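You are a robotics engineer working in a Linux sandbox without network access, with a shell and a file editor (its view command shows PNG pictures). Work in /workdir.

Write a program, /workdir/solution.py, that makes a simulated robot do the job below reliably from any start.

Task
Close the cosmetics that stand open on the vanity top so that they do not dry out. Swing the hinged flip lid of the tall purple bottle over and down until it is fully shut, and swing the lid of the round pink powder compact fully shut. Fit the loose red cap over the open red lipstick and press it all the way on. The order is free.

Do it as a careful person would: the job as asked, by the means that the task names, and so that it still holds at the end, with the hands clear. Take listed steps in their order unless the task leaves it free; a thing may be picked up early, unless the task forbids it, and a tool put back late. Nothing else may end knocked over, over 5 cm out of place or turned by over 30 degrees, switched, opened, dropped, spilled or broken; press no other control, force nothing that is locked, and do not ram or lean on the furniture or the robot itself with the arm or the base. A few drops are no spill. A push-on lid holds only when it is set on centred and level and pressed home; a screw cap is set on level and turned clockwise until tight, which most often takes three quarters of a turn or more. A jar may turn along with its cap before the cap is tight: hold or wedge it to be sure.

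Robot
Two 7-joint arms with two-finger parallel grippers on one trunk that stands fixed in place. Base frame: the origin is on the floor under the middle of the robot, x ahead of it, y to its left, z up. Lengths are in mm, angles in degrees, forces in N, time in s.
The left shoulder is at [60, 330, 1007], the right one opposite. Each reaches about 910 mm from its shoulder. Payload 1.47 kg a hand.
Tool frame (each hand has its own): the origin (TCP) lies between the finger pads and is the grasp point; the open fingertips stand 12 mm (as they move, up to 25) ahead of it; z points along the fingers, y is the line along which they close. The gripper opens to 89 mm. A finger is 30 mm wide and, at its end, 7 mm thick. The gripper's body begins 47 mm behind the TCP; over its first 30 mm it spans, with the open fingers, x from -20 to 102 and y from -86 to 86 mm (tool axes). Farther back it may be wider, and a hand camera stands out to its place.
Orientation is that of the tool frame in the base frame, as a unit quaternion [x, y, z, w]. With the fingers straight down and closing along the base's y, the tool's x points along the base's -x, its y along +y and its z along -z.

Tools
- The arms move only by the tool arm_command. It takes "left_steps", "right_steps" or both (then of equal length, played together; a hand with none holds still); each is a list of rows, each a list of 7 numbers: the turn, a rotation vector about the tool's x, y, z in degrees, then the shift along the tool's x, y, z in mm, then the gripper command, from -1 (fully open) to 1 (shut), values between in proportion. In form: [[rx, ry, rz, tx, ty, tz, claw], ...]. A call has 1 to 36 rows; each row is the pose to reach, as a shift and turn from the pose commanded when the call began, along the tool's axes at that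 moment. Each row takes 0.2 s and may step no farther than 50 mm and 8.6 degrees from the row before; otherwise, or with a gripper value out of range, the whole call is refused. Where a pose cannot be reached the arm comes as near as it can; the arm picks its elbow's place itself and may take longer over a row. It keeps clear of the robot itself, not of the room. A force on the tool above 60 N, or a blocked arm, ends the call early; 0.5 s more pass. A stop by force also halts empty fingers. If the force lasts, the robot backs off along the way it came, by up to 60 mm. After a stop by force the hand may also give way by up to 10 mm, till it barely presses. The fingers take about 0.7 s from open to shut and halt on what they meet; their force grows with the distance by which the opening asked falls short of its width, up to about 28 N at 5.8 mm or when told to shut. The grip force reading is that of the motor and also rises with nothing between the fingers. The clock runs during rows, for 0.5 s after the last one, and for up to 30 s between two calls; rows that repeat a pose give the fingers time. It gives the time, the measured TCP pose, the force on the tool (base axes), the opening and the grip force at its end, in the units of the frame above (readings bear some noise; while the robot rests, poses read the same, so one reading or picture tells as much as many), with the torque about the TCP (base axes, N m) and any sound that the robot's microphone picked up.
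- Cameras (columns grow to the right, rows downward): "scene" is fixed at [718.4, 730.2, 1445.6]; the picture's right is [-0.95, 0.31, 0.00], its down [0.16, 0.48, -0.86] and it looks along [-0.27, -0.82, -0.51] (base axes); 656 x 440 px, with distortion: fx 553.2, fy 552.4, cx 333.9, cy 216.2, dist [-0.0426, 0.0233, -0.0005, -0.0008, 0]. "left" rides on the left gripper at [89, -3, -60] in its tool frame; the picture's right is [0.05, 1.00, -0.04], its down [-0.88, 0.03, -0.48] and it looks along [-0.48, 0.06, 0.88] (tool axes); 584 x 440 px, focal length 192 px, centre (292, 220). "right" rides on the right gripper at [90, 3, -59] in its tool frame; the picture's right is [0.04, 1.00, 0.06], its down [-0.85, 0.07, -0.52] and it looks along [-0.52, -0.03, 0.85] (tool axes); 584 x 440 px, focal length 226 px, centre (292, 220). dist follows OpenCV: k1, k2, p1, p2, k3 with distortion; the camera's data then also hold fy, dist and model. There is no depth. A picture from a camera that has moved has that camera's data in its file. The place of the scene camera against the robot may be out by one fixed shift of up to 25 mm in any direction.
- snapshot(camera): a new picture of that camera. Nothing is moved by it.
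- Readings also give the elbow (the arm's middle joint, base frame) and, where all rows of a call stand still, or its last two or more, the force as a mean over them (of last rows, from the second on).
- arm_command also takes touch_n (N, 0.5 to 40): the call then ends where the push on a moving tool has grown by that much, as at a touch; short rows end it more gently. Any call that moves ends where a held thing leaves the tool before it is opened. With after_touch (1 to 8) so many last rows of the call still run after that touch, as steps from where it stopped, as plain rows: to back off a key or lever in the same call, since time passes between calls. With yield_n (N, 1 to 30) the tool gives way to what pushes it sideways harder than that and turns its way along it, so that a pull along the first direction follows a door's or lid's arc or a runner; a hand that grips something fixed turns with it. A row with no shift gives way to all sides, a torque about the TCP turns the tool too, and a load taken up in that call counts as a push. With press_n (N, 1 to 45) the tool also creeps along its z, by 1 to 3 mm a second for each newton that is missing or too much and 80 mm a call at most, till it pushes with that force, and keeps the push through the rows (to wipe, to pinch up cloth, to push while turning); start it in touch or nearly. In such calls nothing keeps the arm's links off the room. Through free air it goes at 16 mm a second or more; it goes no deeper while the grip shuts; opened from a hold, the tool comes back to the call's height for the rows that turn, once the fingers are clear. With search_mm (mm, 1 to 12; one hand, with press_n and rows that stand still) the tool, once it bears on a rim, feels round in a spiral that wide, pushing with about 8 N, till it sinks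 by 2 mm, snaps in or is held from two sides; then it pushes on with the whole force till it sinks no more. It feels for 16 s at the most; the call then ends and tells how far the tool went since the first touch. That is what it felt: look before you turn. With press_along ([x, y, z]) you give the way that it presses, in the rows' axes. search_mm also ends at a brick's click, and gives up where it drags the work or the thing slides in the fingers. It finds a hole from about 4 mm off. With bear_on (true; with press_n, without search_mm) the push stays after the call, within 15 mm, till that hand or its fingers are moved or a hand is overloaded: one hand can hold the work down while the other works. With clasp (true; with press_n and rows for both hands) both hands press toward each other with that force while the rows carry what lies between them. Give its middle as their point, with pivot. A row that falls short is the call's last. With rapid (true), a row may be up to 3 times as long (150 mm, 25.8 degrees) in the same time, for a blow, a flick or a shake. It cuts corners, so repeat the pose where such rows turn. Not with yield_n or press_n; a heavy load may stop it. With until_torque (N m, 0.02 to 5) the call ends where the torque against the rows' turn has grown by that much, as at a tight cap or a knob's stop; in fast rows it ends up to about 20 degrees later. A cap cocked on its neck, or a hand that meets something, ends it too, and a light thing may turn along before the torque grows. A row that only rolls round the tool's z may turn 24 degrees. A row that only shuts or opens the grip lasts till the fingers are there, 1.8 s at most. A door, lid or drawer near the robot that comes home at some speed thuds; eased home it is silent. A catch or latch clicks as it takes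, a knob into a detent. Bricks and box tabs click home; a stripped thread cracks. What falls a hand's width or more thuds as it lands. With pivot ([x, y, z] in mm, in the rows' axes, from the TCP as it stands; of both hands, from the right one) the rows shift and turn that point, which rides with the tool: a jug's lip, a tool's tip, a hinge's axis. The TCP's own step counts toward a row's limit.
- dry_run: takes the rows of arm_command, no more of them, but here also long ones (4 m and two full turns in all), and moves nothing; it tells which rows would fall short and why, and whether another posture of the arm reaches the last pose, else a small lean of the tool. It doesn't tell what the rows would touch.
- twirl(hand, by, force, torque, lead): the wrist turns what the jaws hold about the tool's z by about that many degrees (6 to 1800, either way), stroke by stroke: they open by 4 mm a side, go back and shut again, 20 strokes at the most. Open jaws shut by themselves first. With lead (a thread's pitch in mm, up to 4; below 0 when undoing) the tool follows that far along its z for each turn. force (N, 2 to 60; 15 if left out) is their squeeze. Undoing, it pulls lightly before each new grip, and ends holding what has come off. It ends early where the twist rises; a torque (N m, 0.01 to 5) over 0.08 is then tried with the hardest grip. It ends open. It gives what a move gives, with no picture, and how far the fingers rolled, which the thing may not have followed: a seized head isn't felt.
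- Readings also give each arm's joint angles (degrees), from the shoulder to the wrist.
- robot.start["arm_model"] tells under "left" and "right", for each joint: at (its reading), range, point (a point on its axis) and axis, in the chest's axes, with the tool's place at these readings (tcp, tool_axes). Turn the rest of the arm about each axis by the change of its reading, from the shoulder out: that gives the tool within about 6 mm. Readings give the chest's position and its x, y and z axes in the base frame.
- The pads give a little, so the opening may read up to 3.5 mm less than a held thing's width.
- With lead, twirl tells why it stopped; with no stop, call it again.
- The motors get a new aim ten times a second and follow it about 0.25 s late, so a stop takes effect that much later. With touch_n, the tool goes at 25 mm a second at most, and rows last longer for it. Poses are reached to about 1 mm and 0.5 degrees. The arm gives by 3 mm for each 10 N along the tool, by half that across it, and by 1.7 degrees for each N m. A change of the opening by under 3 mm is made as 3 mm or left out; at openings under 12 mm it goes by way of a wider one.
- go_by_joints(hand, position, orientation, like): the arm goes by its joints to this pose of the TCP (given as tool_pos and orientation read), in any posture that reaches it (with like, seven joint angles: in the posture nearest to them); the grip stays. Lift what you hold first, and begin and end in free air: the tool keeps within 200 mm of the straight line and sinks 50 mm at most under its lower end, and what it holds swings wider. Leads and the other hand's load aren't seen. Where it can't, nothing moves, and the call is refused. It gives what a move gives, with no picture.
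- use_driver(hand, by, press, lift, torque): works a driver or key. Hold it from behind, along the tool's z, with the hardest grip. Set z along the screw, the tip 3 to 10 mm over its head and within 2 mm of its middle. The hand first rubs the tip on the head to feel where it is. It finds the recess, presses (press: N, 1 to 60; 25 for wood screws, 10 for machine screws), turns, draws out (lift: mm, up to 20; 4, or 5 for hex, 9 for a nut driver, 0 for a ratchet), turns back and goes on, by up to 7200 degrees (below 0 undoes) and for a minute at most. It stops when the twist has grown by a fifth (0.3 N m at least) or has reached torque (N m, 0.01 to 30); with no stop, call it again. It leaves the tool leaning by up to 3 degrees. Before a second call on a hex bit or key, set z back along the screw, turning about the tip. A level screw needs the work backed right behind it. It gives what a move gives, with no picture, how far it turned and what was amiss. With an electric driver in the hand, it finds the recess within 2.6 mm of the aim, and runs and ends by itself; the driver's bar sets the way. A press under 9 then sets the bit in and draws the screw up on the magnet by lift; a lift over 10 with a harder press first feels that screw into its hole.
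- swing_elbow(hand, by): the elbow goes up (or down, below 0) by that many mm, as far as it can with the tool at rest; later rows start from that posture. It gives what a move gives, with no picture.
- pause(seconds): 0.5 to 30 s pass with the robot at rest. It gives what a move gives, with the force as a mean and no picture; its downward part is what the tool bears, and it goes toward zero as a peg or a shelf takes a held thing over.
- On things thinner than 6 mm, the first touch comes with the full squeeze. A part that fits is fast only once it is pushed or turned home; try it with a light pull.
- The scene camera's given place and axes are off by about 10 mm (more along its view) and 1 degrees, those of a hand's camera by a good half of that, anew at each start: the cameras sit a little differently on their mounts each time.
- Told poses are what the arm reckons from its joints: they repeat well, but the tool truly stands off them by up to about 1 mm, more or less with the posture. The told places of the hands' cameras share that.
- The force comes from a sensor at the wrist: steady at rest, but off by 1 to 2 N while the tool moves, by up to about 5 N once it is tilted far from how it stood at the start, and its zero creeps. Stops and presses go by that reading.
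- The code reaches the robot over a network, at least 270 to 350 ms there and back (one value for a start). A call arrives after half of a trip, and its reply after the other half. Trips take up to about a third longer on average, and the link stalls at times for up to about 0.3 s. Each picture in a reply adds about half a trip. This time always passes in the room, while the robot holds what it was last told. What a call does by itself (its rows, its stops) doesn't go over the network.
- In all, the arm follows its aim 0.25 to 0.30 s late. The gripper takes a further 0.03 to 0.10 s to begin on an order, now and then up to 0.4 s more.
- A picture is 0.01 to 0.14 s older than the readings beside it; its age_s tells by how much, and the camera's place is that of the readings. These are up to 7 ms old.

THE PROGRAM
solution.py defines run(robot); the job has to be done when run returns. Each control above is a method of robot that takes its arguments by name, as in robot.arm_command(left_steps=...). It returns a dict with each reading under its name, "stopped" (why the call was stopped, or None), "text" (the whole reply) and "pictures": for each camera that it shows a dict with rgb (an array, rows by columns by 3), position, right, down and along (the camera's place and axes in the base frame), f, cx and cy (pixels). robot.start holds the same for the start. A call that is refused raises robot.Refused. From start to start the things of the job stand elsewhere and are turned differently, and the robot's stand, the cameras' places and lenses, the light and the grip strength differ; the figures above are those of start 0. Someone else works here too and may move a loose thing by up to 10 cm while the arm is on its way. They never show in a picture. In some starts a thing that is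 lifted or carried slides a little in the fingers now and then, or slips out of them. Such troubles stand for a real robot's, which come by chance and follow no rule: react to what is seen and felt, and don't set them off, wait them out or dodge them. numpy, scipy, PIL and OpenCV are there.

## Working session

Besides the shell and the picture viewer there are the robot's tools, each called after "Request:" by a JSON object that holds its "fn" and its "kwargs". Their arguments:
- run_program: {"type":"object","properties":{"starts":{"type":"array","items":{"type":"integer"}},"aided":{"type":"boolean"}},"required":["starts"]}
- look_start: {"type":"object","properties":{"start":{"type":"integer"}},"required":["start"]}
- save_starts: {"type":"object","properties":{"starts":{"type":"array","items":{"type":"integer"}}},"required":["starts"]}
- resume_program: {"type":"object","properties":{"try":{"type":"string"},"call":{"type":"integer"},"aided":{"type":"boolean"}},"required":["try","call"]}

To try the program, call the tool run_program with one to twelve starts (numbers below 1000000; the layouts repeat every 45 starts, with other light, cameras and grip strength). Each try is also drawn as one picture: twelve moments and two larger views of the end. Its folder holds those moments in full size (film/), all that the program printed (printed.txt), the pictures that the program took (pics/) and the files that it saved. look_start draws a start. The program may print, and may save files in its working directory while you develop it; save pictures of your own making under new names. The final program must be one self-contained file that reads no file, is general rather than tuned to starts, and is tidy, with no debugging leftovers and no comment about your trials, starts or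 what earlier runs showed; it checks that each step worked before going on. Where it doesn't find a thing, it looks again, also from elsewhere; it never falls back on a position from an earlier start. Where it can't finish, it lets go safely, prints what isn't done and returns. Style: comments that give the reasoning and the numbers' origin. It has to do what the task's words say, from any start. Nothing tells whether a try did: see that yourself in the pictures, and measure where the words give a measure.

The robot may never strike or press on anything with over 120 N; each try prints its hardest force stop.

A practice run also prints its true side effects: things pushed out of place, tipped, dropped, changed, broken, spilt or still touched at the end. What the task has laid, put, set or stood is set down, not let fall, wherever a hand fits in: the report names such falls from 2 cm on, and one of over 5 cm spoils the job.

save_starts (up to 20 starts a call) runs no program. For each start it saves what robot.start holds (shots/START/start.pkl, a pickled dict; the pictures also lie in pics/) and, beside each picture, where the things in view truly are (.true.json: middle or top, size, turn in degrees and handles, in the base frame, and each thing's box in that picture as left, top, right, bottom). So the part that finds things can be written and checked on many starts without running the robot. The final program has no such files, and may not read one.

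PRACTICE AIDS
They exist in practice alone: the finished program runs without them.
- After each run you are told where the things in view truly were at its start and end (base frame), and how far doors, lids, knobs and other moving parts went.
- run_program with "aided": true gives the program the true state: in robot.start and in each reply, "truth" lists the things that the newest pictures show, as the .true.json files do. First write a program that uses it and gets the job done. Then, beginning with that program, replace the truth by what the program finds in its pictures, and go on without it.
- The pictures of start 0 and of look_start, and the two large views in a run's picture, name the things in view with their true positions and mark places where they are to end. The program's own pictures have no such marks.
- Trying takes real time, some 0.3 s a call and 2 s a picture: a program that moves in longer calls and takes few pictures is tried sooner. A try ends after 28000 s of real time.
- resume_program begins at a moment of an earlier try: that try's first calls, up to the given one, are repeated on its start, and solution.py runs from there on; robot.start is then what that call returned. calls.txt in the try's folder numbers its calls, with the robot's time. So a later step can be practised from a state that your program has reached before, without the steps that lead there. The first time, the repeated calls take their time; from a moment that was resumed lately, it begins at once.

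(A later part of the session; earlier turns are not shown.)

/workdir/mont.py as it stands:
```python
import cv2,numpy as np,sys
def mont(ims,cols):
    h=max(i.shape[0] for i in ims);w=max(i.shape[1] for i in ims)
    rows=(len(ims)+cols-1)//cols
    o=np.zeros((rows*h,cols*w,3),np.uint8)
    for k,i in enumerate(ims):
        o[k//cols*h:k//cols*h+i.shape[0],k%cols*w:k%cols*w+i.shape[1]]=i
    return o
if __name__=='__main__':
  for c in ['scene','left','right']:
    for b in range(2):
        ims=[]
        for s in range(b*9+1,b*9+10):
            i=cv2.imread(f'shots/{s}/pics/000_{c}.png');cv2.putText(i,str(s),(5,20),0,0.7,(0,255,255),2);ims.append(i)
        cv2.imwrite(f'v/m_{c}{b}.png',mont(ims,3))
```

```bash
cd /workdir && cat src/b_vision.py
```

```text
# ---------------------------------------------------------------- pictures

def sample(image, pixels):
    """The image's values at fractional pixels of any shape; zero outside the picture."""
    flat = pixels.reshape(-1, 2).astype(np.float32)
    block = np.resize(flat, (len(flat) // 256 + 1, 256, 2))  # remap limits a map's sides
    values = cv2.remap(image, block, None, cv2.INTER_LINEAR)
    return values.reshape(-1, *image.shape[2:])[:len(flat)].reshape(pixels.shape[:-1] + image.shape[2:])


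def colour_maps(rgb):
    """How well each pixel suits each thing's colour, from -1 (not) to 1 (surely).

    Log ratios of the channels don't depend on brightness. They are taken against the
    picture's bright parts, the sink and the marble, which removes the colour cast. White and
    tan both have a magenta value near 0; the compact has 0.25 to 0.6, the bottle about 1.
    """
    r, g, b = np.moveaxis(np.log(cv2.GaussianBlur(rgb, (0, 0), 0.7) + 8), -1, 0)
    unclipped = rgb.max(-1) < 248
    bright = unclipped & (g >= np.percentile(g[unclipped], 70))
    red, blue = r - g, b - g
    magenta = red + 0.85 * blue
    magenta -= np.median(magenta[bright])
    bluer = blue - np.median(blue[bright])
    red -= np.percentile(red[bright], 20)
    blue -= np.percentile(blue[bright], 80)

    def all_of(*margins):
        return np.clip(np.min(margins, 0), -1, 1).astype(np.float32)

    pink = all_of((magenta - 0.1) / 0.06, (0.9 - red) / 0.15, (red - blue + 0.08) / 0.06, (r - np.log(70)) / 0.2)
    # Where red is overexposed, pink is merely bluer than tan. If green is overexposed too
    # it may as well be white, so it counts for little.
    washed = all_of((r - np.log(250)) / 0.03, (bluer - 0.1) / 0.05, (0.9 - red) / 0.15,
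                    np.maximum((np.log(258) - g) / 0.12, 0.2))
    any_red = all_of((magenta - 0.25) / 0.12, (red - 0.3) / 0.1, (0.45 * red - blue) / 0.1)
    return {"purple": all_of((blue - 0.2) / 0.1, (red - 0.05) / 0.1, (blue - red + 0.05) / 0.1),
            "pink": np.maximum(pink, washed),
            "red": any_red,
            "deep red": all_of(any_red, np.maximum((red - 0.7) / 0.2, 0.4))}  # shaded pink is red too, but pale


class View:
    """One picture of the hand camera, with the place it was taken from."""

    def __init__(self, picture, arm, errors):
        self.rgb = picture["rgb"].astype(np.float32)
        self.f = picture["f"]
        self.centre = np.array([picture["cx"], picture["cy"]]) - 0.5  # in array indices
        told = np.column_stack([picture["right"], picture["down"], picture["along"]])
        self.told = np.array(picture["position"], float), Rotation.from_matrix(told).as_matrix()
        self.pose, self.twists = arm.pose, arm.twists
        self.correct(errors)
        self.free = self.beside_hand(arm.opening)
        self.colours = colour_maps(self.rgb)
        # The blue channel best tells white sink from tan marble, and marble from floor.
        self.light = self.rgb[..., 2] / float(np.percentile(self.rgb[..., 2], 95) + 1)

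    def correct(self, errors):
        """Correct the told place by a turn and a shift on the mount, and for the joints' offsets."""
        mounted = self.told[0] + self.told[1] @ errors[3:6], self.told[1] @ rotation(errors[:3])
        self.origin, self.axes = twisted(mounted, errors[6:] @ self.twists)

    def project(self, points):
        local = (points - self.origin) @ self.axes
        return local[..., :2] / np.maximum(local[..., 2:], 5.0) * self.f + self.centre

    def hull(self, points):
        """The outline of a convex solid: its pixels and the indices of the points on it."""
        pixels = self.project(points)
        order = cv2.convexHull(pixels.astype(np.float32), returnPoints=False)[:, 0]
        return pixels[order], order

    def paint(self, image, points, value, corner=0):
        outline = np.round((self.hull(points)[0] - corner) * 16).astype(np.int32)
        cv2.fillConvexPoly(image, outline, value, shift=4)

    def hide(self, points, margin):
        """Leave a solid, with a margin in pixels, out of what the picture is taken to show."""
        mask = np.zeros(self.free.shape, np.uint8)
        self.paint(mask, points, 1)
        self.free = self.free * (1 - cv2.dilate(mask, np.ones((2 * margin + 1,) * 2, np.uint8)))

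    def beside_hand(self, opening):
        """1 where the picture shows the room, 0 on the hand."""
        position, axes = self.pose
        hand = np.zeros(self.rgb.shape[:2], np.uint8)
        for box in hand_boxes(opening)[:11]:
            self.paint(hand, corners(*box) @ axes.T + position, 1)
        # Black beside the boxes is finger too. A cap in the hand's shadow is as dark, but red.
        red, green, blue = np.moveaxis(cv2.blur(self.rgb, (3, 3)), -1, 0)
        hand |= cv2.dilate(hand, np.ones((25, 25), np.uint8)) & (np.maximum(red, blue) < 62) & (red < 1.6 * green + 8)
        return 1 - cv2.dilate(hand, np.ones((5, 5), np.uint8)).astype(np.float32)


class Camera:
    """Takes the pictures, and learns from them how the camera truly sits on its mount and by
    how much the joints' readings are off.

    Two rays to the same feature of the room must meet. The errors are those that make them
    do so over all pairs of pictures.
    """
    # The stated errors of a hand camera; 0.15 degrees at a joint make the tool's stated 1 mm.
    SPREAD = np.r_[[0.6] * 3, [6] * 3, [0.15] * 5]

    def __init__(self, arm):
        self.arm = arm
        self.errors = np.zeros(len(self.SPREAD))
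        self.views, self.features, self.pairs = [], [], []
        self.sift = cv2.SIFT_create(1200, contrastThreshold=0.015)

    def look(self):
        self.arm.settle()
        view = View(self.arm.call("snapshot", camera="left")["pictures"]["left"], self.arm, self.errors)
        # Twenty pictures pin the errors down as well as the readings' precision allows.
        if len(self.views) < 20 and self.match(view) and self.pairs:
            self.errors = least_squares(self.misfit, self.errors, loss="cauchy", x_scale=self.SPREAD, max_nfev=20).x
            self.misfit(self.errors)
            self.arm.offsets = self.errors[6:]
        return view

    def misfit(self, errors):
        """Put all pictures right by these errors; gives what is then left, in units of its spread."""
        for view in self.views:
            view.correct(errors)
        return np.concatenate([self.misses(*pair) / 0.3 for pair in self.pairs] + [errors / self.SPREAD / 2])

    def match(self, view):
        """Pair this picture's features with those of the last few; False if it has too few."""
        grey = cv2.cvtColor(view.rgb.astype(np.uint8), cv2.COLOR_RGB2GRAY)
        points, looks = self.sift.detectAndCompute(grey, view.free.astype(np.uint8))
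        if len(points) < 20:
            return False
        pixels = np.array([p.pt for p in points]) - 0.25  # SIFT's upscaling shifts them so
        rays = np.c_[(pixels - view.centre) / view.f, np.ones(len(pixels))]
        looks = np.sqrt(looks / looks.sum(1, keepdims=True))
        for old, (old_rays, old_looks) in zip(self.views[-5:], self.features[-5:]):
            unlike = np.sqrt(np.maximum(2 - 2 * looks @ old_looks.T, 0))
            best, second = np.partition(unlike, 1, axis=1)[:, :2].T
            a, b = rays[best < 0.8 * second], old_rays[unlike.argmin(1)[best < 0.8 * second]]
            if np.linalg.norm(view.origin - old.origin) > 20 and len(a):
                # What stays put in the picture belongs to the hand.
                good = (abs(self.misses(view, a, old, b)) < 6) & (abs(a - b).max(1) > 0.02)
                self.pairs.append((view, a[good], old, b[good]))
        self.views.append(view)
        self.features.append((rays, looks))
        return True

    @staticmethod
    def misses(one, rays, other, other_rays):
        """By how many pixels the paired rays of two pictures miss each other (the Sampson distance)."""
        essential = one.axes.T @ np.cross(other.origin - one.origin, other.axes.T).T
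        lines, other_lines = other_rays @ essential.T, rays @ essential
        return one.f * (rays * lines).sum(1) / np.linalg.norm(np.c_[lines[:, :2], other_lines[:, :2]], axis=1)


# ---------------------------------------------------------------- the vanity

class Vanity:
    """The vanity top, found by its front and right edges and by the rim of its sink.

    Its own axes start at the front right corner: x to the back, y to the left, z up. The
    furniture's sizes were measured in pictures.
    """
    DEPTH, WIDTH = 549, 934
    SINK, SINK_RADII = np.array([263, 493]), np.array([205, 262])

    def __init__(self, x, y, z, yaw):
        self.origin, self.yaw, self.axes = np.array([x, y, z]), yaw, rotation(UP * yaw)

    def to_base(self, points):
        return np.asarray(points) @ self.axes.T + self.origin

    def from_base(self, points):
        return (points - self.origin) @ self.axes

    @classmethod
    def edge_pairs(cls, gap):
        """Points that far to the lighter and to the darker side of the top's edges."""
        a = np.arange(0, 360, 5)
        circle = np.c_[cos(a), sin(a)]
        front, right = np.arange(10, 800, 12), np.arange(10, 400, 8)
        points = np.vstack([cls.SINK + cls.SINK_RADII * circle, np.c_[0 * front, front], np.c_[right, 0 * right]])
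        lighter = np.vstack([-unit(circle / cls.SINK_RADII), [[1, 0]] * len(front), [[0, 1]] * len(right)])
        return np.pad([points + gap * lighter, points - gap * lighter], ((0, 0), (0, 0), (0, 1)))

    @classmethod
    def find(cls, views):
        """Slide the outline over plan views at all counter heights, then refine; None if absent."""
        cell, half = 10, 85
        x, y = np.meshgrid(np.arange(-400, 1400, cell), np.arange(-800, 1700, cell), indexing="ij")
        candidates = []
        for z in range(760, 901, 20):
            plan = np.dstack([x, y, np.full(x.shape, z)])
            pixels = [v.project(plan) for v in views]
            seen = np.array([sample(v.free, p) for v, p in zip(views, pixels)])
            light = np.array([np.maximum(sample(v.light, p), 0.25) for v, p in zip(views, pixels)])
            light = ((seen * light).sum(0) + 0.005) / (seen.sum(0) + 0.01)
            for yaw in range(-90, 91, 3):
                cells = np.round(cls.edge_pairs(12) @ rotation(UP * yaw).T / cell).astype(int) + half
                kernel = np.zeros((2 * half + 1,) * 2, np.float32)
                np.add.at(kernel, (cells[..., 0], cells[..., 1]), [[1], [-1]])
                score = cv2.filter2D(light, -1, kernel, borderType=cv2.BORDER_REPLICATE)
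                candidates.append(cls(x.flat[score.argmax()], y.flat[score.argmax()], z, yaw))
        candidates.sort(key=lambda rough: -rough.contrast(views, 12))
        vanity = max((rough.refined(views) for rough in candidates[:3]), key=lambda fine: fine.contrast(views, 3))
        return vanity if vanity.contrast(views, 6) > 0.3 else None

    def contrast(self, views, gap):
        """Near 1 if the pictures are lighter on the right side of every edge, near 0 by chance."""
        points, total, count = self.to_base(self.edge_pairs(gap)), 0, 50
        for view in views:
            pixels = view.project(points)
            seen, (lighter, darker) = sample(view.free, pixels).min(0), sample(view.light, pixels)
            total, count = total + seen @ np.tanh((lighter - darker) / 0.2), count + seen.sum()
        return total / count

    def refined(self, views, height=None):
        """The best fit close by, at the given height if that is known."""
        def placed(p):
            return Vanity(p[0], p[1], p[2] if height is None else height, p[3])

        place = np.r_[self.origin, self.yaw]
        for gap in (12, 6, 3):
            simplex = place + gap * np.vstack([np.zeros(4), np.diag([1, 1, 1, 0.15])])
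            place = minimize(lambda p: -placed(p).contrast(views, gap), place, method="Nelder-Mead",
                             options={"initial_simplex": simplex, "xatol": 0.2, "maxfev": 200}).x
        return placed(place)

    def solids(self, inset):
        """The top and what stands round the work, as (middle, axes, half sizes, corner radius).
        The surroundings' boxes have some 10 mm to spare, of which the inset is taken off."""
        around = np.array([
            ((88, 126), (-64, -26), (-800, 352)),  # towel rack, front post
            ((448, 486), (-64, -26), (-800, 352)),  # towel rack, back post
            ((110, 464), (-69, -22), (-800, 292)),  # towel
            ((275, self.DEPTH), (120, 260), (-20, 172)),  # room for the short pump bottle
            ((378, self.DEPTH), (35, 185), (-20, 217)),  # room for the lotion
            ((392, self.DEPTH), (185, 345), (-20, 230)),  # room for the soap
            ((290, self.DEPTH), (410, 580), (-20, 150)),  # tap
            ((330, self.DEPTH), (600, self.WIDTH), (-20, 450)),  # vase, tumbler and bottles
            ((self.DEPTH - 20, 800), (-300, 1200), (-20, 1200)),  # mirror and wall
        ]) + [inset, -inset]
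        boxes = [((0, self.DEPTH), (0, self.WIDTH), (-800, 0)), *around]
        return [(self.to_base(np.mean(b, 1)), self.axes, np.ptp(b, axis=1) / 2, 0) for b in boxes] + [
            (self.to_base([*self.SINK, 0]), self.axes, np.r_[self.SINK_RADII, 12], 205)]  # sink's rim


# ---------------------------------------------------------------- the things

def inside(outline, pixels, margin=0.0):
    """Which pixels lie in a convex outline that is grown by the margin."""
    side = np.roll(outline, -1, 0) - outline
    outward = unit(side[:, ::-1] * [1, -1] + 1e-9)
    return (pixels @ outward.T - (outline * outward).sum(1)).max(1) < margin


class Thing:
    """A model made of convex parts, each in the thing's colour or not, and its fitted state.

    The state is the foot's x, y and z, a heading, an angle (of the lid, or of leaning) and a
    size in percent over the sizes below, which were measured in close pictures.
    """
    name = colour = search_colour = None
    rules_out = ()  # things that can't be there as well as this one
    SPREAD = np.array([10, 10, 2, 15, 15, 0.5])  # how far a fit may plausibly change the state

    def __init__(self, foot, heading=0.0, angle=0.0, size=0.0):
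        self.state = np.array([*foot, heading, angle, size], float)

    foot = property(lambda self: self.state[:3].copy())
    spot = foot  # the point of the top that its middle is over
    heading = property(lambda self: self.state[3])
    angle = property(lambda self: self.state[4])
    scale = property(lambda self: 1 + self.state[5] / 100)

    def shape(self, angle):
        """The parts in the thing's own axes, as (points, has the thing's colour)."""
        raise NotImplementedError

    def parts(self, state=None):
        state = self.state if state is None else state
        axes = rotation(UP * state[3]) * (1 + state[5] / 100)
        return [(points @ axes.T + state[:3], coloured) for points, coloured in self.shape(state[4])]

    def solid(self, middle, half_sizes, lean=0.0):
        """A box with fully rounded upright corners, which serves for cylinders too."""
        half_sizes = np.array(half_sizes) * self.scale
        return middle, rotation(UP * self.heading) @ rotation([0, lean, 0]), half_sizes, min(half_sizes[:2])

    @staticmethod
    def far_to_near(parts, view):
        return np.argsort([-np.linalg.norm(points.mean(0) - view.origin) for points, _ in parts])

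    def evidence(self, view, others=()):
        """The colour map's values wherever this picture should show the thing's colour."""
        parts = self.parts()
        pixels = view.project(np.vstack([points for points, _ in parts]))
        low = np.maximum(pixels.min(0), 0).astype(int)
        high = np.minimum(pixels.max(0) + 2, view.free.shape[::-1]).astype(int)
        if (high <= low).any():
            return np.zeros(0)
        mask = np.zeros((high - low)[::-1], np.uint8)
        for k in self.far_to_near(parts, view):
            view.paint(mask, parts[k][0], int(parts[k][1]), low)
        for other in others:
            for points, _ in other.parts():
                view.paint(mask, points, 0, low)
        window = np.s_[low[1]:high[1], low[0]:high[0]]
        return view.colours[self.colour][window][mask * view.free[window] > 0]

    def is_missing(self, view, others):
        """Whether its place is in plain sight, yet holds next to none of its colour."""
        points = np.vstack([points for points, _ in self.parts()])
        if sample(view.free, view.project(points)).mean() < 0.7:
            return False
        seen = self.evidence(view, others)
        return len(seen) > 80 and (seen > 0).mean() < 0.15

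    def score(self, views):
        """The area in square mm by which right colour outweighs wrong, with an allowance for glints."""
        return sum((self.evidence(v) + 0.25).sum() * (np.linalg.norm(v.origin - self.foot) / v.f) ** 2 for v in views)

    def borders(self, view, others):
        """Spots where the picture should show the colour end: each lies between two of the
        model's points, by a share, and has a normal that points away from the colour."""
        parts = self.parts()
        first = np.cumsum([0] + [len(points) for points, _ in parts])
        hulls = [view.hull(points) for points, _ in parts]
        foreign = [view.hull(points)[0] for other in others for points, _ in other.parts()]
        order, out = list(self.far_to_near(parts, view)), []
        for rank, k in enumerate(order):
            outline, index = hulls[k]
            side = np.roll(outline, -1, 0) - outline
            run = np.r_[0, np.cumsum(np.linalg.norm(side, axis=1))]
            spots = np.interp(np.arange(0, run[-1], max(1.5, run[-1] / 80)), run, np.arange(len(run)))
            edge = np.minimum(spots.astype(int), len(side) - 1)
            share = spots - edge
            pixels, normals = outline[edge] + side[edge] * share[:, None], unit(side[edge, ::-1] * [1, -1] + 1e-9)
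            behind = np.zeros(len(pixels), bool)
            for j in order[:rank]:
                behind[inside(hulls[j][0], pixels + 1.5 * normals)] = parts[j][1]
            keep = (behind != parts[k][1]) & (sample(view.free, pixels + normals) > 0.99)
            for cover in [hulls[j][0] for j in order[rank + 1:]] + foreign:
                keep &= ~inside(cover, pixels, 1.5)
            ends = first[k] + np.c_[index[edge], np.roll(index, -1)[edge]]
            out.append((ends[keep], share[keep], normals[keep] * (1 if parts[k][1] else -1)))
        return [np.concatenate(column) for column in zip(*out)]

    @classmethod
    def measure(cls, view, pixels, normals, reach):
        """How far along each normal the colour truly ends, and where it clearly does."""
        along = np.arange(-reach - 2, reach + 2.1, 0.5)
        line = pixels[:, None] + normals[:, None] * along[:, None]
        suits = sample(view.colours[cls.colour], line)
        drop = sum(suits[:, 4 - k:len(along) - 4 - k] - suits[:, 4 + k:len(along) - 4 + k] for k in (1, 2, 3, 4)) / 4
        rough = along[4:-4][(drop - 0.3 * abs(along[4:-4]) / reach).argmax(1)]
        # Colour is blurrier than brightness, so the steepest change close by gives the exact spot.
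        change = np.linalg.norm(np.gradient(sample(view.rgb, line), axis=1), axis=2)
        weight = change ** 3 * np.exp(-((along - rough[:, None]) / 2) ** 4) + 1e-9
        return weight @ along / weight.sum(1), drop.max(1) > 0.6

    def fit(self, views, others=(), spread=None, reaches=(6, 4, 2, 2)):
        """Move the model's outlines onto the pictures'; gives the share that then agrees."""
        spread = self.SPREAD if spread is None else np.maximum(spread, 1e-4)
        start, change = self.state.copy(), np.zeros(7)

        def pixels_of(points, view, ends, share):
            pair = view.project(points[ends])
            return pair[:, 0] + (pair[:, 1] - pair[:, 0]) * share[:, None]

        def errors(change):
            # The seventh unknown, in half pixels, takes up what blur adds all round an outline.
            points = np.vstack([p for p, _ in self.parts(start + change[:6] * spread)])
            return np.concatenate([((pixels_of(points, view, ends, share) - seen) * normals).sum(1)
                                   for view, ends, share, normals, seen in marks]) + change[6] / 2

        def misfit(change):
            # Far misses are damped. Neighbouring spots err alike, so ten count as one.
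            slack = reach / 5
            return np.r_[np.arctan(errors(change) / slack / 2) * 2 / np.sqrt(10), change]

        for reach in reaches:
            marks, expected = [], 0
            points = np.vstack([p for p, _ in self.parts()])
            for view in views:
                ends, share, normals = self.borders(view, others)
                if len(ends):
                    pixels = pixels_of(points, view, ends, share)
                    offset, clear = self.measure(view, pixels, normals, reach)
                    seen = pixels + normals * offset[:, None]
                    marks.append((view, ends[clear], share[clear], normals[clear], seen[clear]))
                    expected += len(ends)
            if expected < 10:
                return 0.0
            change = least_squares(misfit, change, max_nfev=15).x
            self.state = start + change[:6] * spread
        return (abs(errors(change)) < 1.2).sum() / expected

    @classmethod
    def guesses(cls, foot):
        """The states worth trying at a spot where the colour was seen."""
        return [cls(foot)]

    def twins(self, views):
        """Things of this kind and size on the same spot: for each angle the one that suits the
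        pictures best, and the best of them first."""
        twins, best = self.guesses(self.spot), {}
        for twin in twins:
            twin.state[5] = self.state[5]
        for twin in sorted(twins, key=lambda twin: -twin.score(views)):
            best.setdefault(twin.angle, twin)
        return list(best.values())

    @classmethod
    def spots(cls, views, vanity, others):
        """The few spots of the top above which the pictures show most of this colour."""
        x, y = np.meshgrid(np.arange(0, vanity.DEPTH - 30, 4), np.arange(0, vanity.WIDTH, 4))
        feet, views = vanity.to_base(np.dstack([x, y, 0 * x])), [copy.copy(view) for view in views]
        for view, other in itertools.product(views, others):
            for points, _ in other.parts():
                view.hide(points, 2)
        votes = cls.votes(lambda height: sum(
            sample(np.maximum(v.colours[cls.search_colour], 0) * v.free, v.project(feet + UP * height)) for v in views))
        out = []
        while len(out) < 4 and votes.max() > 0.07 * len(views):
            out.append(feet.reshape(-1, 3)[votes.argmax()])
            votes[np.linalg.norm(feet - out[-1], axis=2) < 22] = 0
        return out


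class Lidded(Thing):
    """A thing with a round lid. Its heading points from its middle to the hinge."""
    HINGE = RADIUS = LENGTH = THICKNESS = HALF_BODY = PUSH_AT = ANGLES = BODY = LID = None

    def shape(self, angle):
        swing = rotation([0, angle, 0])
        return self.BODY + [((points - self.HINGE) @ swing.T + self.HINGE, c) for points, c in self.LID]

    def lid_frame(self, angle):
        """The hinge's place, the way from it along the lid, and the lid's outer normal."""
        back = level(self.heading)
        hinge = self.foot + (back * self.HINGE[0] + UP * self.HINGE[2]) * self.scale
        return hinge, UP * sin(angle) - back * cos(angle), back * sin(angle) + UP * cos(angle)

    def solids(self):
        """The body and the lid."""
        hinge, along, normal = self.lid_frame(self.angle)
        middle = hinge + (along * self.LENGTH + normal * self.THICKNESS) / 2 * self.scale
        return [self.solid(self.foot + UP * self.HALF_BODY[2] * self.scale, self.HALF_BODY),
                self.solid(middle, (self.LENGTH / 2, self.RADIUS, self.THICKNESS / 2), self.angle)]

    @classmethod
    def guesses(cls, foot):
        return [cls(foot, heading, angle) for heading in range(0, 360, 12) for angle in cls.ANGLES]


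class Bottle(Lidded):
    name, colour, search_colour = "bottle", "purple", "purple"
    HINGE, HALF_BODY = np.array([16.5, 0, 178]), (23, 37, 89)
    RADIUS, LENGTH, THICKNESS = 16.2, 37, 6.8  # the lid; its length takes in the thumb tab
    PUSH_AT = 33  # from the hinge: the root of the tab, which is still above the bottle's foot
    NECK = 170  # the height of the middle of the collar that bears the lid
    ANGLES = (0, 40, 80, 115, 135)
    BODY = [(np.vstack([rings((36, 2), (36, 137), (26.5, 155)) * [0.625, 1, 1], rings((13, 160))]), True),
            (rings((RADIUS, 161), (RADIUS, 178)), True)]
    LID = [(rings((RADIUS, 178.6), (RADIUS, 184.8)), True), (corners((-21, -14), (-5, 5), (181, 184.8)), True)]

    @staticmethod
    def votes(seen_at):
        return cv2.GaussianBlur(seen_at(10) + seen_at(140) + 2 * seen_at(170), (0, 0), 2) / 4


class Compact(Lidded):
    name, colour, search_colour = "compact", "pink", "pink"
    HINGE, HALF_BODY = np.array([36.2, 0, 10.3]), (36, 36, 5)
    RADIUS, LENGTH, THICKNESS = 36, 72, 7.5
    PUSH_AT = 66  # from the hinge: as far out as the fingertips surely stay on the lid
    ANGLES = (0, 25, 50, 75, 95, 112)
    SPREAD = np.array([10, 10, 2, 15, 15, 3.0])
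    BODY = [(rings((34, 0), (36, 3), (36, 8.5), (34, 10)), True), (rings((29.3, 10.2)), False)]  # pan, powder
    LID = [(rings((34, 10.4), (36, 12), (36, 14.5), (34, 17.6)), True), (rings((30, 10.2)), False)]  # shell, mirror

    @staticmethod
    def votes(seen_at):
        radius = 4 * np.hypot(*np.mgrid[-12:13, -12:13])
        rim, around = abs(radius - 33) < 3.5, abs(radius - 45) < 3.5
        return cv2.filter2D(seen_at(10), -1, rim / rim.sum() - 0.5 * around / around.sum())


class Lipstick(Thing):
    name, colour, search_colour = "lipstick", "red", "deep red"
    rules_out = ("capped lipstick",)
    RADIUS, SEAT, RIM, HEIGHT = 10.1, 29, 45.5, 66  # the cap's seat, the gold sleeve's rim, the tip
    PARTS = [(rings((RADIUS, 0), (RADIUS, SEAT)), True), (rings((6, SEAT), (6, RIM)), False),
             (rings((5.5, RIM), (4.5, 58), (2.8, 63), (1.5, HEIGHT)), True)]

    def shape(self, angle):
        return self.PARTS

    def solids(self):
        return [self.solid(self.foot + UP * top / 2 * self.scale, (radius, radius, top / 2))
                for radius, top in ((self.RADIUS, self.SEAT), (7, self.HEIGHT))]

    @staticmethod
    def votes(seen_at):
        return cv2.GaussianBlur(seen_at(8) + seen_at(16), (0, 0), 1.2) / 2


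class Cap(Thing):
    """The lipstick's cap. Its foot is the middle of its mouth; it leans toward its heading."""
    name, colour, search_colour = "cap", "red", "deep red"
    rules_out = ("capped lipstick",)
    RADIUS, HEIGHT = 10.3, 43
    SPREAD = np.array([10, 10, 2, 15, 1, 0.5])
    TUBE = rings((RADIUS, 0), (RADIUS, HEIGHT))

    def shape(self, angle):
        return [(self.TUBE @ rotation([0, angle, 0]).T, True)]

    @property
    def axis(self):
        return level(self.heading) * sin(self.angle) + UP * cos(self.angle)

    lying = property(lambda self: self.angle > 45)
    middle = property(lambda self: self.foot + self.axis * self.HEIGHT / 2)
    spot = property(lambda self: self.middle - UP * self.RADIUS if self.lying else self.foot)

    def solids(self):
        return [self.solid(self.middle, (self.RADIUS, self.RADIUS, self.HEIGHT / 2), self.angle)]

    @classmethod
    def lying_on(cls, spot, heading):
        return cls(spot + UP * cls.RADIUS - level(heading) * cls.HEIGHT / 2, heading, 90)

    @classmethod
    def guesses(cls, foot):
        """It stands on its mouth or, after a fall, lies on its side."""
        return [cls(foot)] + [cls.lying_on(foot + level(heading) * along, heading)
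                              for heading in range(0, 180, 15) for along in (-10, 0, 10)]


class Capped(Thing):
    """The lipstick with its cap on. In place of an angle it has the gap left under the cap."""
    name, colour, search_colour = "capped lipstick", "red", "deep red"
    rules_out = ("lipstick", "cap")
    gap = Thing.angle

    def shape(self, gap):
        return [Lipstick.PARTS[0], (Cap.TUBE + UP * (Lipstick.SEAT + max(gap, -2)), True)]

    @property
    def top(self):
        return self.foot + UP * (Lipstick.SEAT + self.gap + Cap.HEIGHT)

    def solids(self):
        return [self.solid((self.foot + self.top) / 2, (Cap.RADIUS, Cap.RADIUS, (self.top - self.foot)[2] / 2))]

    @classmethod
    def guesses(cls, foot):
        return [cls(foot, angle=gap) for gap in (0, Lipstick.RIM - Lipstick.SEAT)]
```

```bash
cd /workdir && cat src/c_motion.py src/d_worker.py
```

```text
# ---------------------------------------------------------------- the arm

SHOULDER = np.array([60.0, 330.0, 1007.0])


class Arm:
    """Moves one hand through absolute poses and keeps its latest readings."""

    def __init__(self, robot, side):
        self.robot, self.side, self.chain = robot, side, Chain(robot.start, side)
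        # An offset of the first joint turns all the world alike, one of the last is part of the camera's mount.
        self.offsets = np.zeros(5)
        self.asked_opening = FULL_OPENING
        self.clicked = False
        self.read(robot.start)

    def call(self, control, **arguments):
        try:
            return getattr(self.robot, control)(**arguments)
        except self.robot.Refused as refusal:
            raise Setback(f"{control} was refused: {refusal}") from refusal

    def read(self, reply):
        def get(name):
            return np.array(reply[f"{self.side}_{name}"], float)

        self.told = get("tool_pos"), Rotation.from_quat(get("orientation")).as_matrix()
        self.wrench = np.r_[get("wrist_force"), 1000 * get("torque")]
        self.opening, self.joints = float(get("gripper_width")), get("joint angles")
        self.twists = self.chain.twists(self.joints)[1:6]
        self.clicked |= any(line.startswith("heard") and ("click" in line or "snap" in line)
                            for line in reply["text"].splitlines())
        return reply

    @property
    def pose(self):
        return twisted(self.told, self.offsets @ self.twists)

    def rows(self, poses, commanded=None):
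        """Rows count from the commanded pose; with no load, the measured one stands in for it."""
        position, axes = commanded or self.pose
        claw = 1 - 2 * self.asked_opening / FULL_OPENING
        return {f"{self.side}_steps": [np.r_[turn_between(axes, r), (p - position) @ axes, claw].tolist()
                                       for p, r in poses]}

    def command(self, poses, commanded=None, **options):
        return self.read(self.call("arm_command", **self.rows(poses, commanded), **options))

    def can_follow(self, poses):
        return "would fall short" not in self.call("dry_run", **self.rows(poses))["text"]

    def follow(self, poses, step=35.0, **options):
        """Go through the poses; True if a touch that was asked for ended the move."""
        path = subdivide([self.pose] + poses, step, 7.5)
        for first in range(0, len(path), 36):
            reply = self.command(path[first:first + 36], **options)
            if reply["stopped"] and "as was asked" in reply["stopped"]:
                return True
            if reply["stopped"]:
                raise Setback(reply["stopped"])
        if np.linalg.norm(self.pose[0] - path[-1][0]) > 8:
            raise Setback("the arm fell short")
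        return False

    def feel_down(self, pose):
        """Creep toward the pose until something bears the hand; False if nothing does. The force
        reading wanders in motion, so a touch counts only when it recurs at the same height."""
        last = np.inf
        while self.follow([pose], step=2, touch_n=2.5):
            if self.pose[0][2] > last - 1:
                return True
            last = self.pose[0][2]
        return False

    def go_by_joints(self, pose, like):
        self.read(self.call("go_by_joints", hand=self.side, position=pose[0].tolist(), like=like.tolist(),
                            orientation=Rotation.from_matrix(pose[1]).as_quat().tolist()))

    def settle(self):
        """The hand still creeps by half a millimetre when a move's reply comes."""
        self.read(self.call("pause", seconds=0.5))

    def set_opening(self, opening):
        if opening != self.asked_opening:
            self.asked_opening = opening
            self.command([self.pose])

    def press(self, limit, travel=8):
        """From a touch, press down harder by stages until a click, the limit of force or that
        of travel; then take the load off. Gives the last load read, as force and torque.

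        The arm is a soft, skew spring of about 1 N/mm: aimed straight down it would wander off
        sideways and tip the work over. So each stage aims along the give that the last one showed.
        """
        touch, rest = self.pose, self.wrench
        aim, borne = touch, 0
        give = np.array([0, 0, 0, 0, 0, -0.7])  # turn and shift for each newton

        def loaded(force):
            return np.r_[touch[0][:2], self.pose[0][2]] + give[3:] * force, touch[1] @ rotation(give[:3] * force)

        for force in np.linspace(7, limit, round(limit / 7)):
            if np.linalg.norm(give[3:]) * force < 33:
                poses, borne = [loaded((borne + force) / 2), loaded(force)], force
            else:
                # An arm left 40 mm short of its aim counts as blocked, so deeper pushes are brief.
                poses = [loaded(borne + (force - borne) * share) for share in (0, 0.5, 1, 1, 1, 0.5, 0)]
            aim = self.pose if self.command(poses, aim)["stopped"] else poses[-1]
            load = self.wrench - rest
            if self.clicked or touch[0][2] - self.pose[0][2] > travel:
                break
            if load[2] > 0.4 * borne:
                give = np.r_[turn_between(self.pose[1], aim[1]), aim[0] - self.pose[0]] / load[2]
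        self.command(subdivide([aim, loaded(0)], 8, 4), aim)
        return load


class Chain:
    """An arm's kinematics, worked out for many postures at once."""

    def __init__(self, start, side):
        model, chest = start["arm_model"][side], np.array(start["chest axes"])
        self.at, self.limits = np.array(model["at"]), np.array(model["range"]).T
        self.points = np.array([*model["point"], model["tcp"]]) @ chest + start["chest position"]
        self.axes = unit(np.array(model["axis"]) @ chest)
        self.tool = Rotation.from_matrix((np.array(model["tool_axes"]) @ chest).T).as_matrix()

    def place(self, joints):
        """The joints' points followed by the TCP, the joints' axes, and the tool's axes."""
        turns = Rotation.from_rotvec(((joints - self.at)[..., None] * self.axes).reshape(-1, 3), degrees=True)
        frames = np.stack(list(itertools.accumulate(turns.as_matrix().reshape(-1, 7, 3, 3).swapaxes(0, 1), np.matmul)))
        links = np.einsum("jnab,jb->nja", frames, np.diff(self.points, axis=0))
        points = self.points[0] + np.pad(links, ((0, 0), (1, 0), (0, 0))).cumsum(1)
        return points, np.einsum("jnab,jb->nja", frames, self.axes), frames[-1] @ self.tool

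    def twists(self, joints):
        """How the hand moves for one degree of each joint."""
        points, spins, _ = self.place(joints[None])
        return np.c_[spins[0], np.radians(np.cross(points[0, :7], spins[0]))]

    def toward(self, joints, poses, steps):
        """Bring each posture to its pose by the least joint motion, which is what the robot does."""
        positions, axes = stacked(poses)
        for _ in range(steps):
            points, spins, tool = self.place(joints)
            # Lengths count in units of 300 mm, about a link, to weigh as much as radians.
            miss = np.c_[(positions - points[:, -1]) / 300,
                         Rotation.from_matrix(axes @ tool.swapaxes(1, 2)).as_rotvec()]
            effect = np.dstack([np.cross(spins, points[:, -1:] - points[:, :-1]) / 300, spins])
            damped = effect.swapaxes(1, 2) @ effect + 1e-3 * np.eye(6)
            change = np.degrees(effect @ np.linalg.solve(damped, miss[..., None]))[..., 0]
            joints = joints + change / np.maximum(abs(change).max(1, keepdims=True) / 20, 1)
        return joints

    def natural(self, poses):
        """Postures for the poses, come to from facing them with the elbow up."""
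        return self.toward(np.array([[-heading_of(p - SHOULDER), -10, 0, 100, 0, 60, 0] for p, _ in poses]), poses, 16)

    def along(self, joints, path):
        """The postures that the arm passes through when it follows a finely divided path."""
        postures = itertools.accumulate(path, lambda last, pose: self.toward(last, [pose], 2), initial=joints[None])
        return np.vstack(list(postures)[1:])

    def strain(self, joints, poses):
        """Below 0 when easy. Over 1 when the pose is missed, the arm (649 mm from shoulder to
        wrist) all but straight, a joint within 5 degrees of its end or the wrist about to flip."""
        points = self.place(joints)[0]
        return np.max([np.linalg.norm(points[:, -1] - stacked(poses)[0], axis=1) - 1,
                       (np.linalg.norm(points[:, 5] - points[:, 0], axis=1) - 590) / 50,
                       (30 - abs(np.clip(joints, *self.limits)[:, None] - self.limits).min((1, 2))) / 25,
                       (abs(joints[:, 4]) - 60) / 60], axis=0)

    def room(self, joints, solids):
        """The distance from the solids of forearm and wrist, taken as a string of 55 mm balls."""
        points, spins, tool = self.place(joints)
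        elbow, wrist, tcp = points[:, 3], points[:, 5], points[:, 7]
        balls = [elbow + (wrist - elbow) * share for share in np.linspace(0, 1, 8)]
        balls += [wrist + spins[:, 5] * aside for aside in (-35, 35)]
        balls += [tcp - tool[:, :, 2] * behind for behind in (150, 190, 230, 260)]
        return distances(np.stack(balls, 1), solids).min(1) - 55


# ---------------------------------------------------------------- keeping clear

def surface_points(box, spacing):
    ticks = [np.linspace(low, high, int((high - low) / spacing) + 2) for low, high in box]
    grid = np.array(list(itertools.product(*ticks)))
    return grid[((grid == grid.min(0)) | (grid == grid.max(0))).any(1)]


@functools.lru_cache(maxsize=None)
def hand_points(opening):
    return np.vstack([surface_points(box, 14) for box in hand_boxes(opening)])


def distances(points, solids):
    """Each point's distance from the nearest solid; 0 inside one."""
    flat = points.reshape(-1, 3).T.astype(np.float32)
    least = np.inf
    for middle, frame, half_sizes, rounding in solids:
        local = frame.T.astype(np.float32) @ flat - (middle @ frame).astype(np.float32)[:, None]
        x, y, z = np.maximum(abs(local) - np.float32(half_sizes - [rounding, rounding, 0])[:, None], 0)
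        least = np.minimum(least, np.maximum(np.sqrt(x * x + y * y) - float(rounding), 0) ** 2 + z * z)
    return np.sqrt(least).reshape(points.shape[:-1])


def hand_room(poses, solids, opening, load=()):
    """For each pose, the distance from the solids of the hand and of the points it carries."""
    positions, axes = stacked(poses)
    local = np.vstack([hand_points(round(opening)), *load])
    return distances(local @ axes.swapaxes(1, 2) + positions[:, None], solids).min(1)


# ---------------------------------------------------------------- looking and getting about

# One way to do a step: the hand's poses for it, and those that the arm must be able to go on to.
Plan = collections.namedtuple("Plan", "cost poses note sequel", defaults=[None, []])


def recognise(views, vanity, found, expected):
    """Add the things that the pictures show on the vanity to those found, by name."""
    for kinds in ((Bottle,), (Compact,), (Lipstick, Cap, Capped)):
        # A shut lid looks much alike all round, so in doubt a thing is as it was expected.
        candidates = [(1.15, copy.deepcopy(thing)) for thing in expected if isinstance(thing, kinds)]
        wanted = [kind for kind in kinds if not found.keys() & {kind.name, *kind.rules_out}]
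        for foot, kind in itertools.product(kinds[0].spots(views, vanity, found.values()), wanted):
            rough = kind(foot).twins(views)[0]
            if rough.fit(views, found.values(), reaches=(6, 4)) > 0.25:
                candidates += [(1, twin) for twin in rough.twins(views)]
        ranked = []
        for favour, thing in candidates:
            agreement = thing.fit(views, found.values())
            if agreement > 0.42:
                ranked.append((favour * agreement ** 2 * thing.score(views), thing))
        for merit, thing in sorted(ranked, key=lambda pair: -pair[0]):
            taken = any(distances(thing.solids()[0][0], other.solids()) < 8 for other in found.values())
            if merit > 0 and not taken and not found.keys() & {thing.name, *thing.rules_out}:
                found[thing.name] = thing


class Worker:
    """Knows where things stand and takes the left hand among them."""

    def __init__(self, robot):
        self.robot = robot
        self.arm = Arm(robot, "left")
        self.chain, self.camera = self.arm.chain, Camera(self.arm)
        self.ahead = heading_of(self.arm.pose[0] - SHOULDER)  # the hand starts out toward the work
        self.vanity = None
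        self.things = {}
        self.caught = set()  # the things whose catch was heard or felt to take
        self.hold = None  # how the cap sits in the fingers while they have it
        self.slides = 0  # how often the cap was put down again for having slid
        self.wary = True  # whether one picture is enough to call a thing moved
        self.made_room = False  # whether the bottle was set aside
        self.daring = 0.0  # the share of the reserves of room and of reach that may be used up

    @property
    def load(self):
        return [self.hold.points] if self.hold else []

    def others(self, *these):
        return [thing for thing in self.things.values() if thing not in these]

    def solids(self, *without):
        return self.vanity.solids(8 * self.daring) + [s for thing in self.others(*without) for s in thing.solids()]

    def cramped(self, trouble):
        """The setback for want of room; it lets the next try come closer to the limits."""
        self.daring = min(self.daring + 0.5, 1)
        return Setback(trouble)

    def lookout(self, radius=470, swing=0, turn=0, tilt=40):
        """A pose 240 mm above the shoulder, which is higher than all that stands on a vanity."""
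        return SHOULDER + level(self.ahead + swing) * radius + UP * 240, tool_axes(self.ahead + turn, tilt)

    def unwind(self):
        """Go to the lookout in the natural posture, however the joints were wound up; True if done."""
        try:
            self.arm.go_by_joints(self.lookout(), self.chain.natural([self.lookout()])[0])
        except Setback:
            return False
        return True

    def find_vanity(self):
        """Swing the idle arm aside, and look round from above until the vanity is made out."""
        idle = Arm(self.robot, "right")
        idle.settle()
        with contextlib.suppress(Setback):  # part of the way may be enough
            idle.follow([(np.array([330.0, -470.0, 1290.0]), tool_axes(120, 0))], step=45)
        raised = [(np.r_[self.arm.pose[0][:2], 1280], self.arm.pose[1])]
        if self.arm.can_follow(raised):
            self.arm.follow(raised)
        self.unwind()
        views = []
        for place in ((), (540, 12, -30, 40), (520, -12, 15, 25), (430, 25, 25, 30), (430, -25, -25, 30)):
            if self.arm.can_follow([self.lookout(*place)]):
                self.arm.follow([self.lookout(*place)])
                views.append(self.camera.look())
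                self.vanity = Vanity.find(views) if len(views) >= 3 else None
                if self.vanity:
                    return
        raise Setback("the vanity was not found")

    def rated(self, plans, solids, opening, least=4.0):
        """The workable plans, those first that are roomy, in easy reach and kind to the wrist."""
        if not plans:
            return []
        costs, rooms = np.zeros(len(plans)), np.full(len(plans), 30.0)
        alive, joints = np.arange(len(plans)), self.chain.natural([plan.poses[0] for plan in plans])
        count = len(plans[0].poses)
        for k in sorted({1 % count, *np.linspace(0, count - 1, 8).round().astype(int)}):
            poses = [plans[i].poses[k] for i in alive]
            joints = self.chain.toward(joints, poses, 5)
            strain = self.chain.strain(joints, poses)
            room = np.minimum(self.chain.room(joints, solids), hand_room(poses, solids, opening, self.load))
            awkward = (joints[:, 6] / 120) ** 2 + np.clip((25 - joints[:, 5]) / 30, 0, 1.5)  # twisted, bent back
            costs[alive] = np.maximum(costs[alive], np.maximum(strain, 0) ** 2 + awkward)
            rooms[alive] = np.minimum(rooms[alive], room)
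            good = (strain <= 1 + self.daring / 10) & (room >= least)
            alive, joints = alive[good], joints[good]
            if not good.any():
                return []
        plans = [plans[i]._replace(cost=plans[i].cost + costs[i] + 30 / rooms[i]) for i in alive]
        return sorted(plans, key=lambda plan: plan.cost)

    def route(self, poses, margin):
        """The shortest of some simple ways to the first pose that is clear and leaves the arm
        able to follow the other poses; None if there is none."""
        start, goal, solids = self.arm.pose, poses[0], self.solids()
        hub = self.vanity.to_base([100, 230, 300])

        def ways_out(pose):
            over = UP * max(hub[2] - pose[0][2], 0)
            back = -unit(pose[1][:, 2] * [1, 1, 0] + 1e-6)
            aside = self.vanity.axes[:, 1]  # away from the towel rack
            return [[]] + [[shifted(pose, by)] for by in (
                UP * 60, UP * 60 + back * 60, UP * 60 + aside * 50, UP * 70 + back * 150,
                over, over + back * 100, over + aside * 100)]

        def length(way):
            return np.linalg.norm(np.diff(stacked([start] + way)[0], axis=0), axis=1).sum()

        def roomy(path, room):
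            # Keep the margin, or as much of it as can be gained since leaving a tight spot.
            gone = np.linalg.norm(stacked(path)[0][:, None] - [start[0], goal[0]], axis=2)
            return (room >= np.minimum((room[[0, -1]] - 2 + 0.1 * gone).min(1), margin)).all()

        middles = [[], [(hub, tool_axes(heading_of(hub - SHOULDER), 25))]]
        ways = [a + m + b + [goal] for a in ways_out(start) for m in middles for b in ways_out(goal)]
        failures = collections.Counter()
        for way in sorted(ways, key=length):
            # If the arm can't follow a few ways of one kind, it won't follow their likes either.
            kind = any(position is hub for position, _ in way)
            path = [start] + subdivide([start] + way, 15, 6)
            if failures[kind] >= 3 or not roomy(path, hand_room(path, solids, self.arm.opening, self.load)):
                continue
            whole = path + subdivide(poses, 15, 6)
            joints = self.chain.along(self.arm.joints, whole)
            strain, room = self.chain.strain(joints, whole), self.chain.room(joints, solids)
            if (strain.max() <= max(strain[0], 1 + self.daring / 10) + 0.06 and room.min() >= min(room[0] - 1, 3)
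                    and roomy(path, room[:len(path)]) and self.arm.can_follow(way + poses[1::3] + poses[-1:])):
                return way
            failures[kind] += 1
        return None

    def go_to_first(self, plans):
        """Go to the first pose of the first plan that there is a way to; gives it, or None."""
        for plan in plans[:12]:
            way = self.route(plan.poses + plan.sequel, 25) or self.route(plan.poses + plan.sequel, 10)
            if way:
                self.arm.follow([pose for pose in way for _ in range(2)])  # a repeat keeps the corner
                return plan
        return None

    def start_best(self, plans, solids, opening, least=4.0):
        """Go to the first pose of the best plan, by way of the lookout if need be; gives the plan."""
        if opening < self.arm.asked_opening:
            self.arm.set_opening(opening)
        plans = self.rated(plans, solids, opening, least)
        plan = self.go_to_first([plan for plan in plans if plan.cost < plans[0].cost + 1.5])
        if plans and not plan:
            self.withdraw()
            plan = self.go_to_first(plans)
        if not plan:
            raise self.cramped("there is no clear way for the hand")
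        return plan

    def withdraw(self):
        """Rise out of the work until a swing of the joints to the lookout is clear, and make it."""
        home, solids = self.chain.natural([self.lookout()])[0], self.solids()
        if abs(self.arm.joints - home).max() < 5:
            return
        start = self.arm.pose
        inward = unit((self.lookout()[0] - start[0]) * [1, 1, 0] + 1e-6)
        for height, back in itertools.product((300, 380, 230), (0, 60, 120, 200, 300)):
            pose = shifted(start, UP * max(self.vanity.origin[2] + height - start[0][2], 0) + inward * back)
            risen = self.chain.along(self.arm.joints, subdivide([self.arm.pose, pose], 30, 6))[-1]
            swing = np.linspace(risen, home, 20)
            points, _, axes = self.chain.place(swing)
            room = hand_room(list(zip(points[:, -1], axes)), solids, self.arm.opening, self.load)
            clear = min(*room, *self.chain.room(swing, solids)) > 50
            if clear and self.go_to_first([Plan(0, [pose])]) and self.unwind():
                return
        if not self.go_to_first([Plan(0, [self.lookout()])]):
            # Nothing overhangs the vanity, so the hand may feel its way up, to try again from there.
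            self.arm.follow([shifted(start, UP * 60 + inward * 20)], touch_n=6)
            raise self.cramped("there is no clear way back for the hand")
        self.unwind()

    def look(self):
        view = self.camera.look()
        if self.hold:
            view.hide(self.hold.points @ view.pose[1].T + view.pose[0], 7)
        return view

    def look_from(self, target, offset):
        """Take a picture of the target from an offset (outward, left, up), or from as near
        to that as the hand fits in."""
        ahead = heading_of(target - SHOULDER)
        view = self.camera.views[0]
        lens = (view.origin - view.pose[0]) @ view.pose[1]
        # The picture is free of the fingers round a spot 10 degrees above its middle.
        sight = view.pose[1].T @ view.axes @ [0, -sin(10), cos(10)]
        plans = []
        for outward, higher in ((0, 0), (-20, 40), (40, 30), (-50, 90), (80, 70), (0, 120), (-100, 160), (-180, 160)):
            eye = target + rotation(UP * ahead) @ (np.array(offset) + [outward, 0, higher])
            for turn, tilt in itertools.product(range(-60, 61, 20), range(-5, 76, 10)):
                axes = tool_axes(ahead + turn, tilt)
                aside = np.degrees(np.linalg.norm(unit(target - eye) - axes @ sight))
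                if aside < 28:
                    plans.append(Plan(np.hypot(outward, higher) / 40 + (aside / 25) ** 2, [(eye - axes @ lens, axes)]))
        self.start_best(plans, self.solids(), 0, least=25)
        return self.look()

    def survey(self):
        """Find all the things afresh, from more places while one is missing; True if any has moved."""
        rounds = (([210, 150, 70], [(-160, -20, 290), (-40, 130, 290), (-10, -30, 310)]),
                  ([130, 120, 0], [(-60, 60, 330), (-170, 90, 330), (-70, -60, 340)]),
                  ([200, 350, 0], [(-130, -60, 400), (-60, 120, 400), (0, -40, 420)]))
        found = {}
        for target, offsets in rounds:
            views = [self.look_from(self.vanity.to_base(target), offset) for offset in offsets]
            recognise(views, self.vanity, found, self.things.values())
            if len(found) + len(self.load) + (Capped.name in found) >= 4:
                break
        standing = [thing.foot[2] for thing in found.values() if thing.name != Cap.name]
        if standing:
            self.vanity = self.vanity.refined(views, np.median(standing))
        before, self.things = self.things, found
        return found.keys() != before.keys() or any(
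            np.linalg.norm(found[name].foot - before[name].foot) > 6 for name in found)

    def thing(self, kind):
        if kind.name not in self.things:
            raise Setback(f"the {kind.name} was not found")
        return self.things[kind.name]

    def check_places(self, view):
        """Someone else works here, and may have moved any of the things."""
        for thing in self.things.values():
            if self.wary and thing.is_missing(view, self.others(thing)):
                raise Moved(f"the {thing.name} has moved")

    def inspect(self, thing, height, offsets):
        """Refit a thing to close pictures, taken from these offsets to a point above its foot."""
        views = []
        for offset in offsets:
            views.append(self.look_from(thing.foot + UP * height, offset))
            self.check_places(views[-1])

        def refitted(model):
            return model.fit(views, self.others(thing), reaches=(10, 6, 3, 2, 2)), model.state

        fits = [refitted(thing)]
        if fits[0][0] < 0.72:  # a right fit agrees better; a lid may have been mistaken from afar
            fits += map(refitted, thing.twins(views))
        agreement, thing.state = max(fits, key=lambda fit: fit[0])
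        if agreement < 0.5 and self.wary:
            raise Moved(f"the {thing.name} has moved")
        return views

    def confirm(self, thing):
        """Look once more just before touching a thing."""
        view = self.look()
        self.check_places(view)
        twin, others = copy.deepcopy(thing), self.others(thing)
        if self.wary and len(thing.borders(view, others)[0]) > 30:
            agreement = twin.fit([view], others, [10, 10, 0, 0, 0, 0], reaches=(10, 5, 2))
            if agreement < 0.35 or np.linalg.norm(twin.foot - thing.foot) > 3.5:
                raise Moved(f"the {thing.name} has moved")
        return view
```

```bash
cd /workdir && ls; ls -d */020* ; cat dev/x.py; cat fv.py | head -60
```

```text
bench.py
bench_runs.txt
build.sh
dev
ed.py
fv.py
lib.py
mix.py
mont.py
pics
pr.sh
runs
shots
showlog.py
sim.py
simall.sh
solution.py
src
src_bak_017
src_old1
src_old2
start0
summ.py
t1.py
t10.py
t11.py
t12.py
t13.py
t14.py
t15.py
t16.py
t17.py
t18.py
t19.py
t2.py
t20.py
t21.py
t22.py
t23.py
t24.py
t25.py
t26.py
t27.py
t28.py
t29.py
t3.py
t30.py
t31.py
t32.py
t33.py
t34.py
t4.py
t5.py
t6.py
t7.py
t8.py
t9.py
tr.sh
v
z.py
runs/020_start20
runs/020_start46
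runs/020_start58
runs/020_start74
def _run(robot):
    w = Worker(robot); w.find_vanity(); w.survey()
    lip = w.thing(Lipstick)
    plans = take_cap(w, w.thing(Cap), fitting_plans(w, lip))
    spot = w.vanity.to_base([130, 120, 45]); sp=w.vanity.to_base(corners(range(100, 200, 20), range(100, 261, 20), [0]))
    spot = sp[distances(sp, w.solids()[1:]).argmax()] + UP * 80
    w.start_best([Plan(0, [w.hold.pose(spot, heading_of(spot - SHOULDER) + t)]) for t in range(-90, 91, 10)], w.solids(), 36)
    w.arm.follow([(w.arm.pose[0], w.arm.pose[1] @ rotation([0, 20, 0]))])
    w.arm.set_opening(36); w.hold = None
    w.arm.settle(); w.look(); w.withdraw(); w.survey()
    print({n: t.state for n, t in w.things.items()})
    close_lipstick(w)
"""fv.py RUN size cols who:name[:k] ...   overlays of logged fits (raw crops with RAW=1)"""
from lib import *
import pickle,sys,os
from mont import mont
CL=dict(bottle=Bottle,compact=Compact,lipstick=Lipstick,cap=Cap);CL['capped lipstick']=Capped
import re,types
CH=Chain(pickle.load(open('/workdir/shots/15/start.pkl','rb')),'left')
def load(run):
    L=pickle.load(open(f'runs/{run}/log.pkl','rb'));F=pickle.load(open(f'runs/{run}/fits.pkl','rb'));Q={}
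    for l in open(f'runs/{run}/trace.txt'):
        m=re.match(r'(\d+) mv .* q \[([^\]]*)\]',l)
        if m:Q[int(m[1])]=np.array(eval(m[2]),float)
    for l in L:
        l.setdefault('q',Q[max(c for c in Q if c<=l['call'])]);l['mount']=np.r_[l['mount'],np.zeros(11)][:11]
    return L,[(f[0].replace('refitted','inspect'),*f[1:]) for f in F]
def fake(l): return types.SimpleNamespace(pose=(l['p'],l['R']),opening=l['w'],twists=CH.twists(l['q'])[1:6],settle=lambda:0,call=lambda *a,**k:{'pictures':{'left':l['pic']}})
def view(L,k,mount=None):
    l=L[k];v=View(l['pic'],fake(l),L[-1]['mount'] if mount is None else mount);v.index=k;return v
if __name__=='__main__':
    L,F=load(sys.argv[1]);ims=[]
    for spec in sys.argv[4:]:
        w=spec.split(':');fs=[f for f in F if f[0]==w[0] and f[1]==w[1]]
        for f in ([fs[int(w[2])]] if len(w)>2 else fs):
            t=CL[f[1]]([0,0,0]);t.state=f[4]
            for k in f[2]:
                v=view(L,k,L[f[2][-1]]['mount'])
                if os.environ.get('RAW'): t.borders=lambda *a:(np.zeros((0,2),int),np.zeros(0),None)
                im=overlay(v,[t],int(sys.argv[2]));cv2.putText(im,f"{k} q{f[5]:.2f}",(3,14),0,0.45,(0,255,255),1);ims.append(im)
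    cv2.imwrite('v/log.png',mont(ims,int(sys.argv[3])))
```

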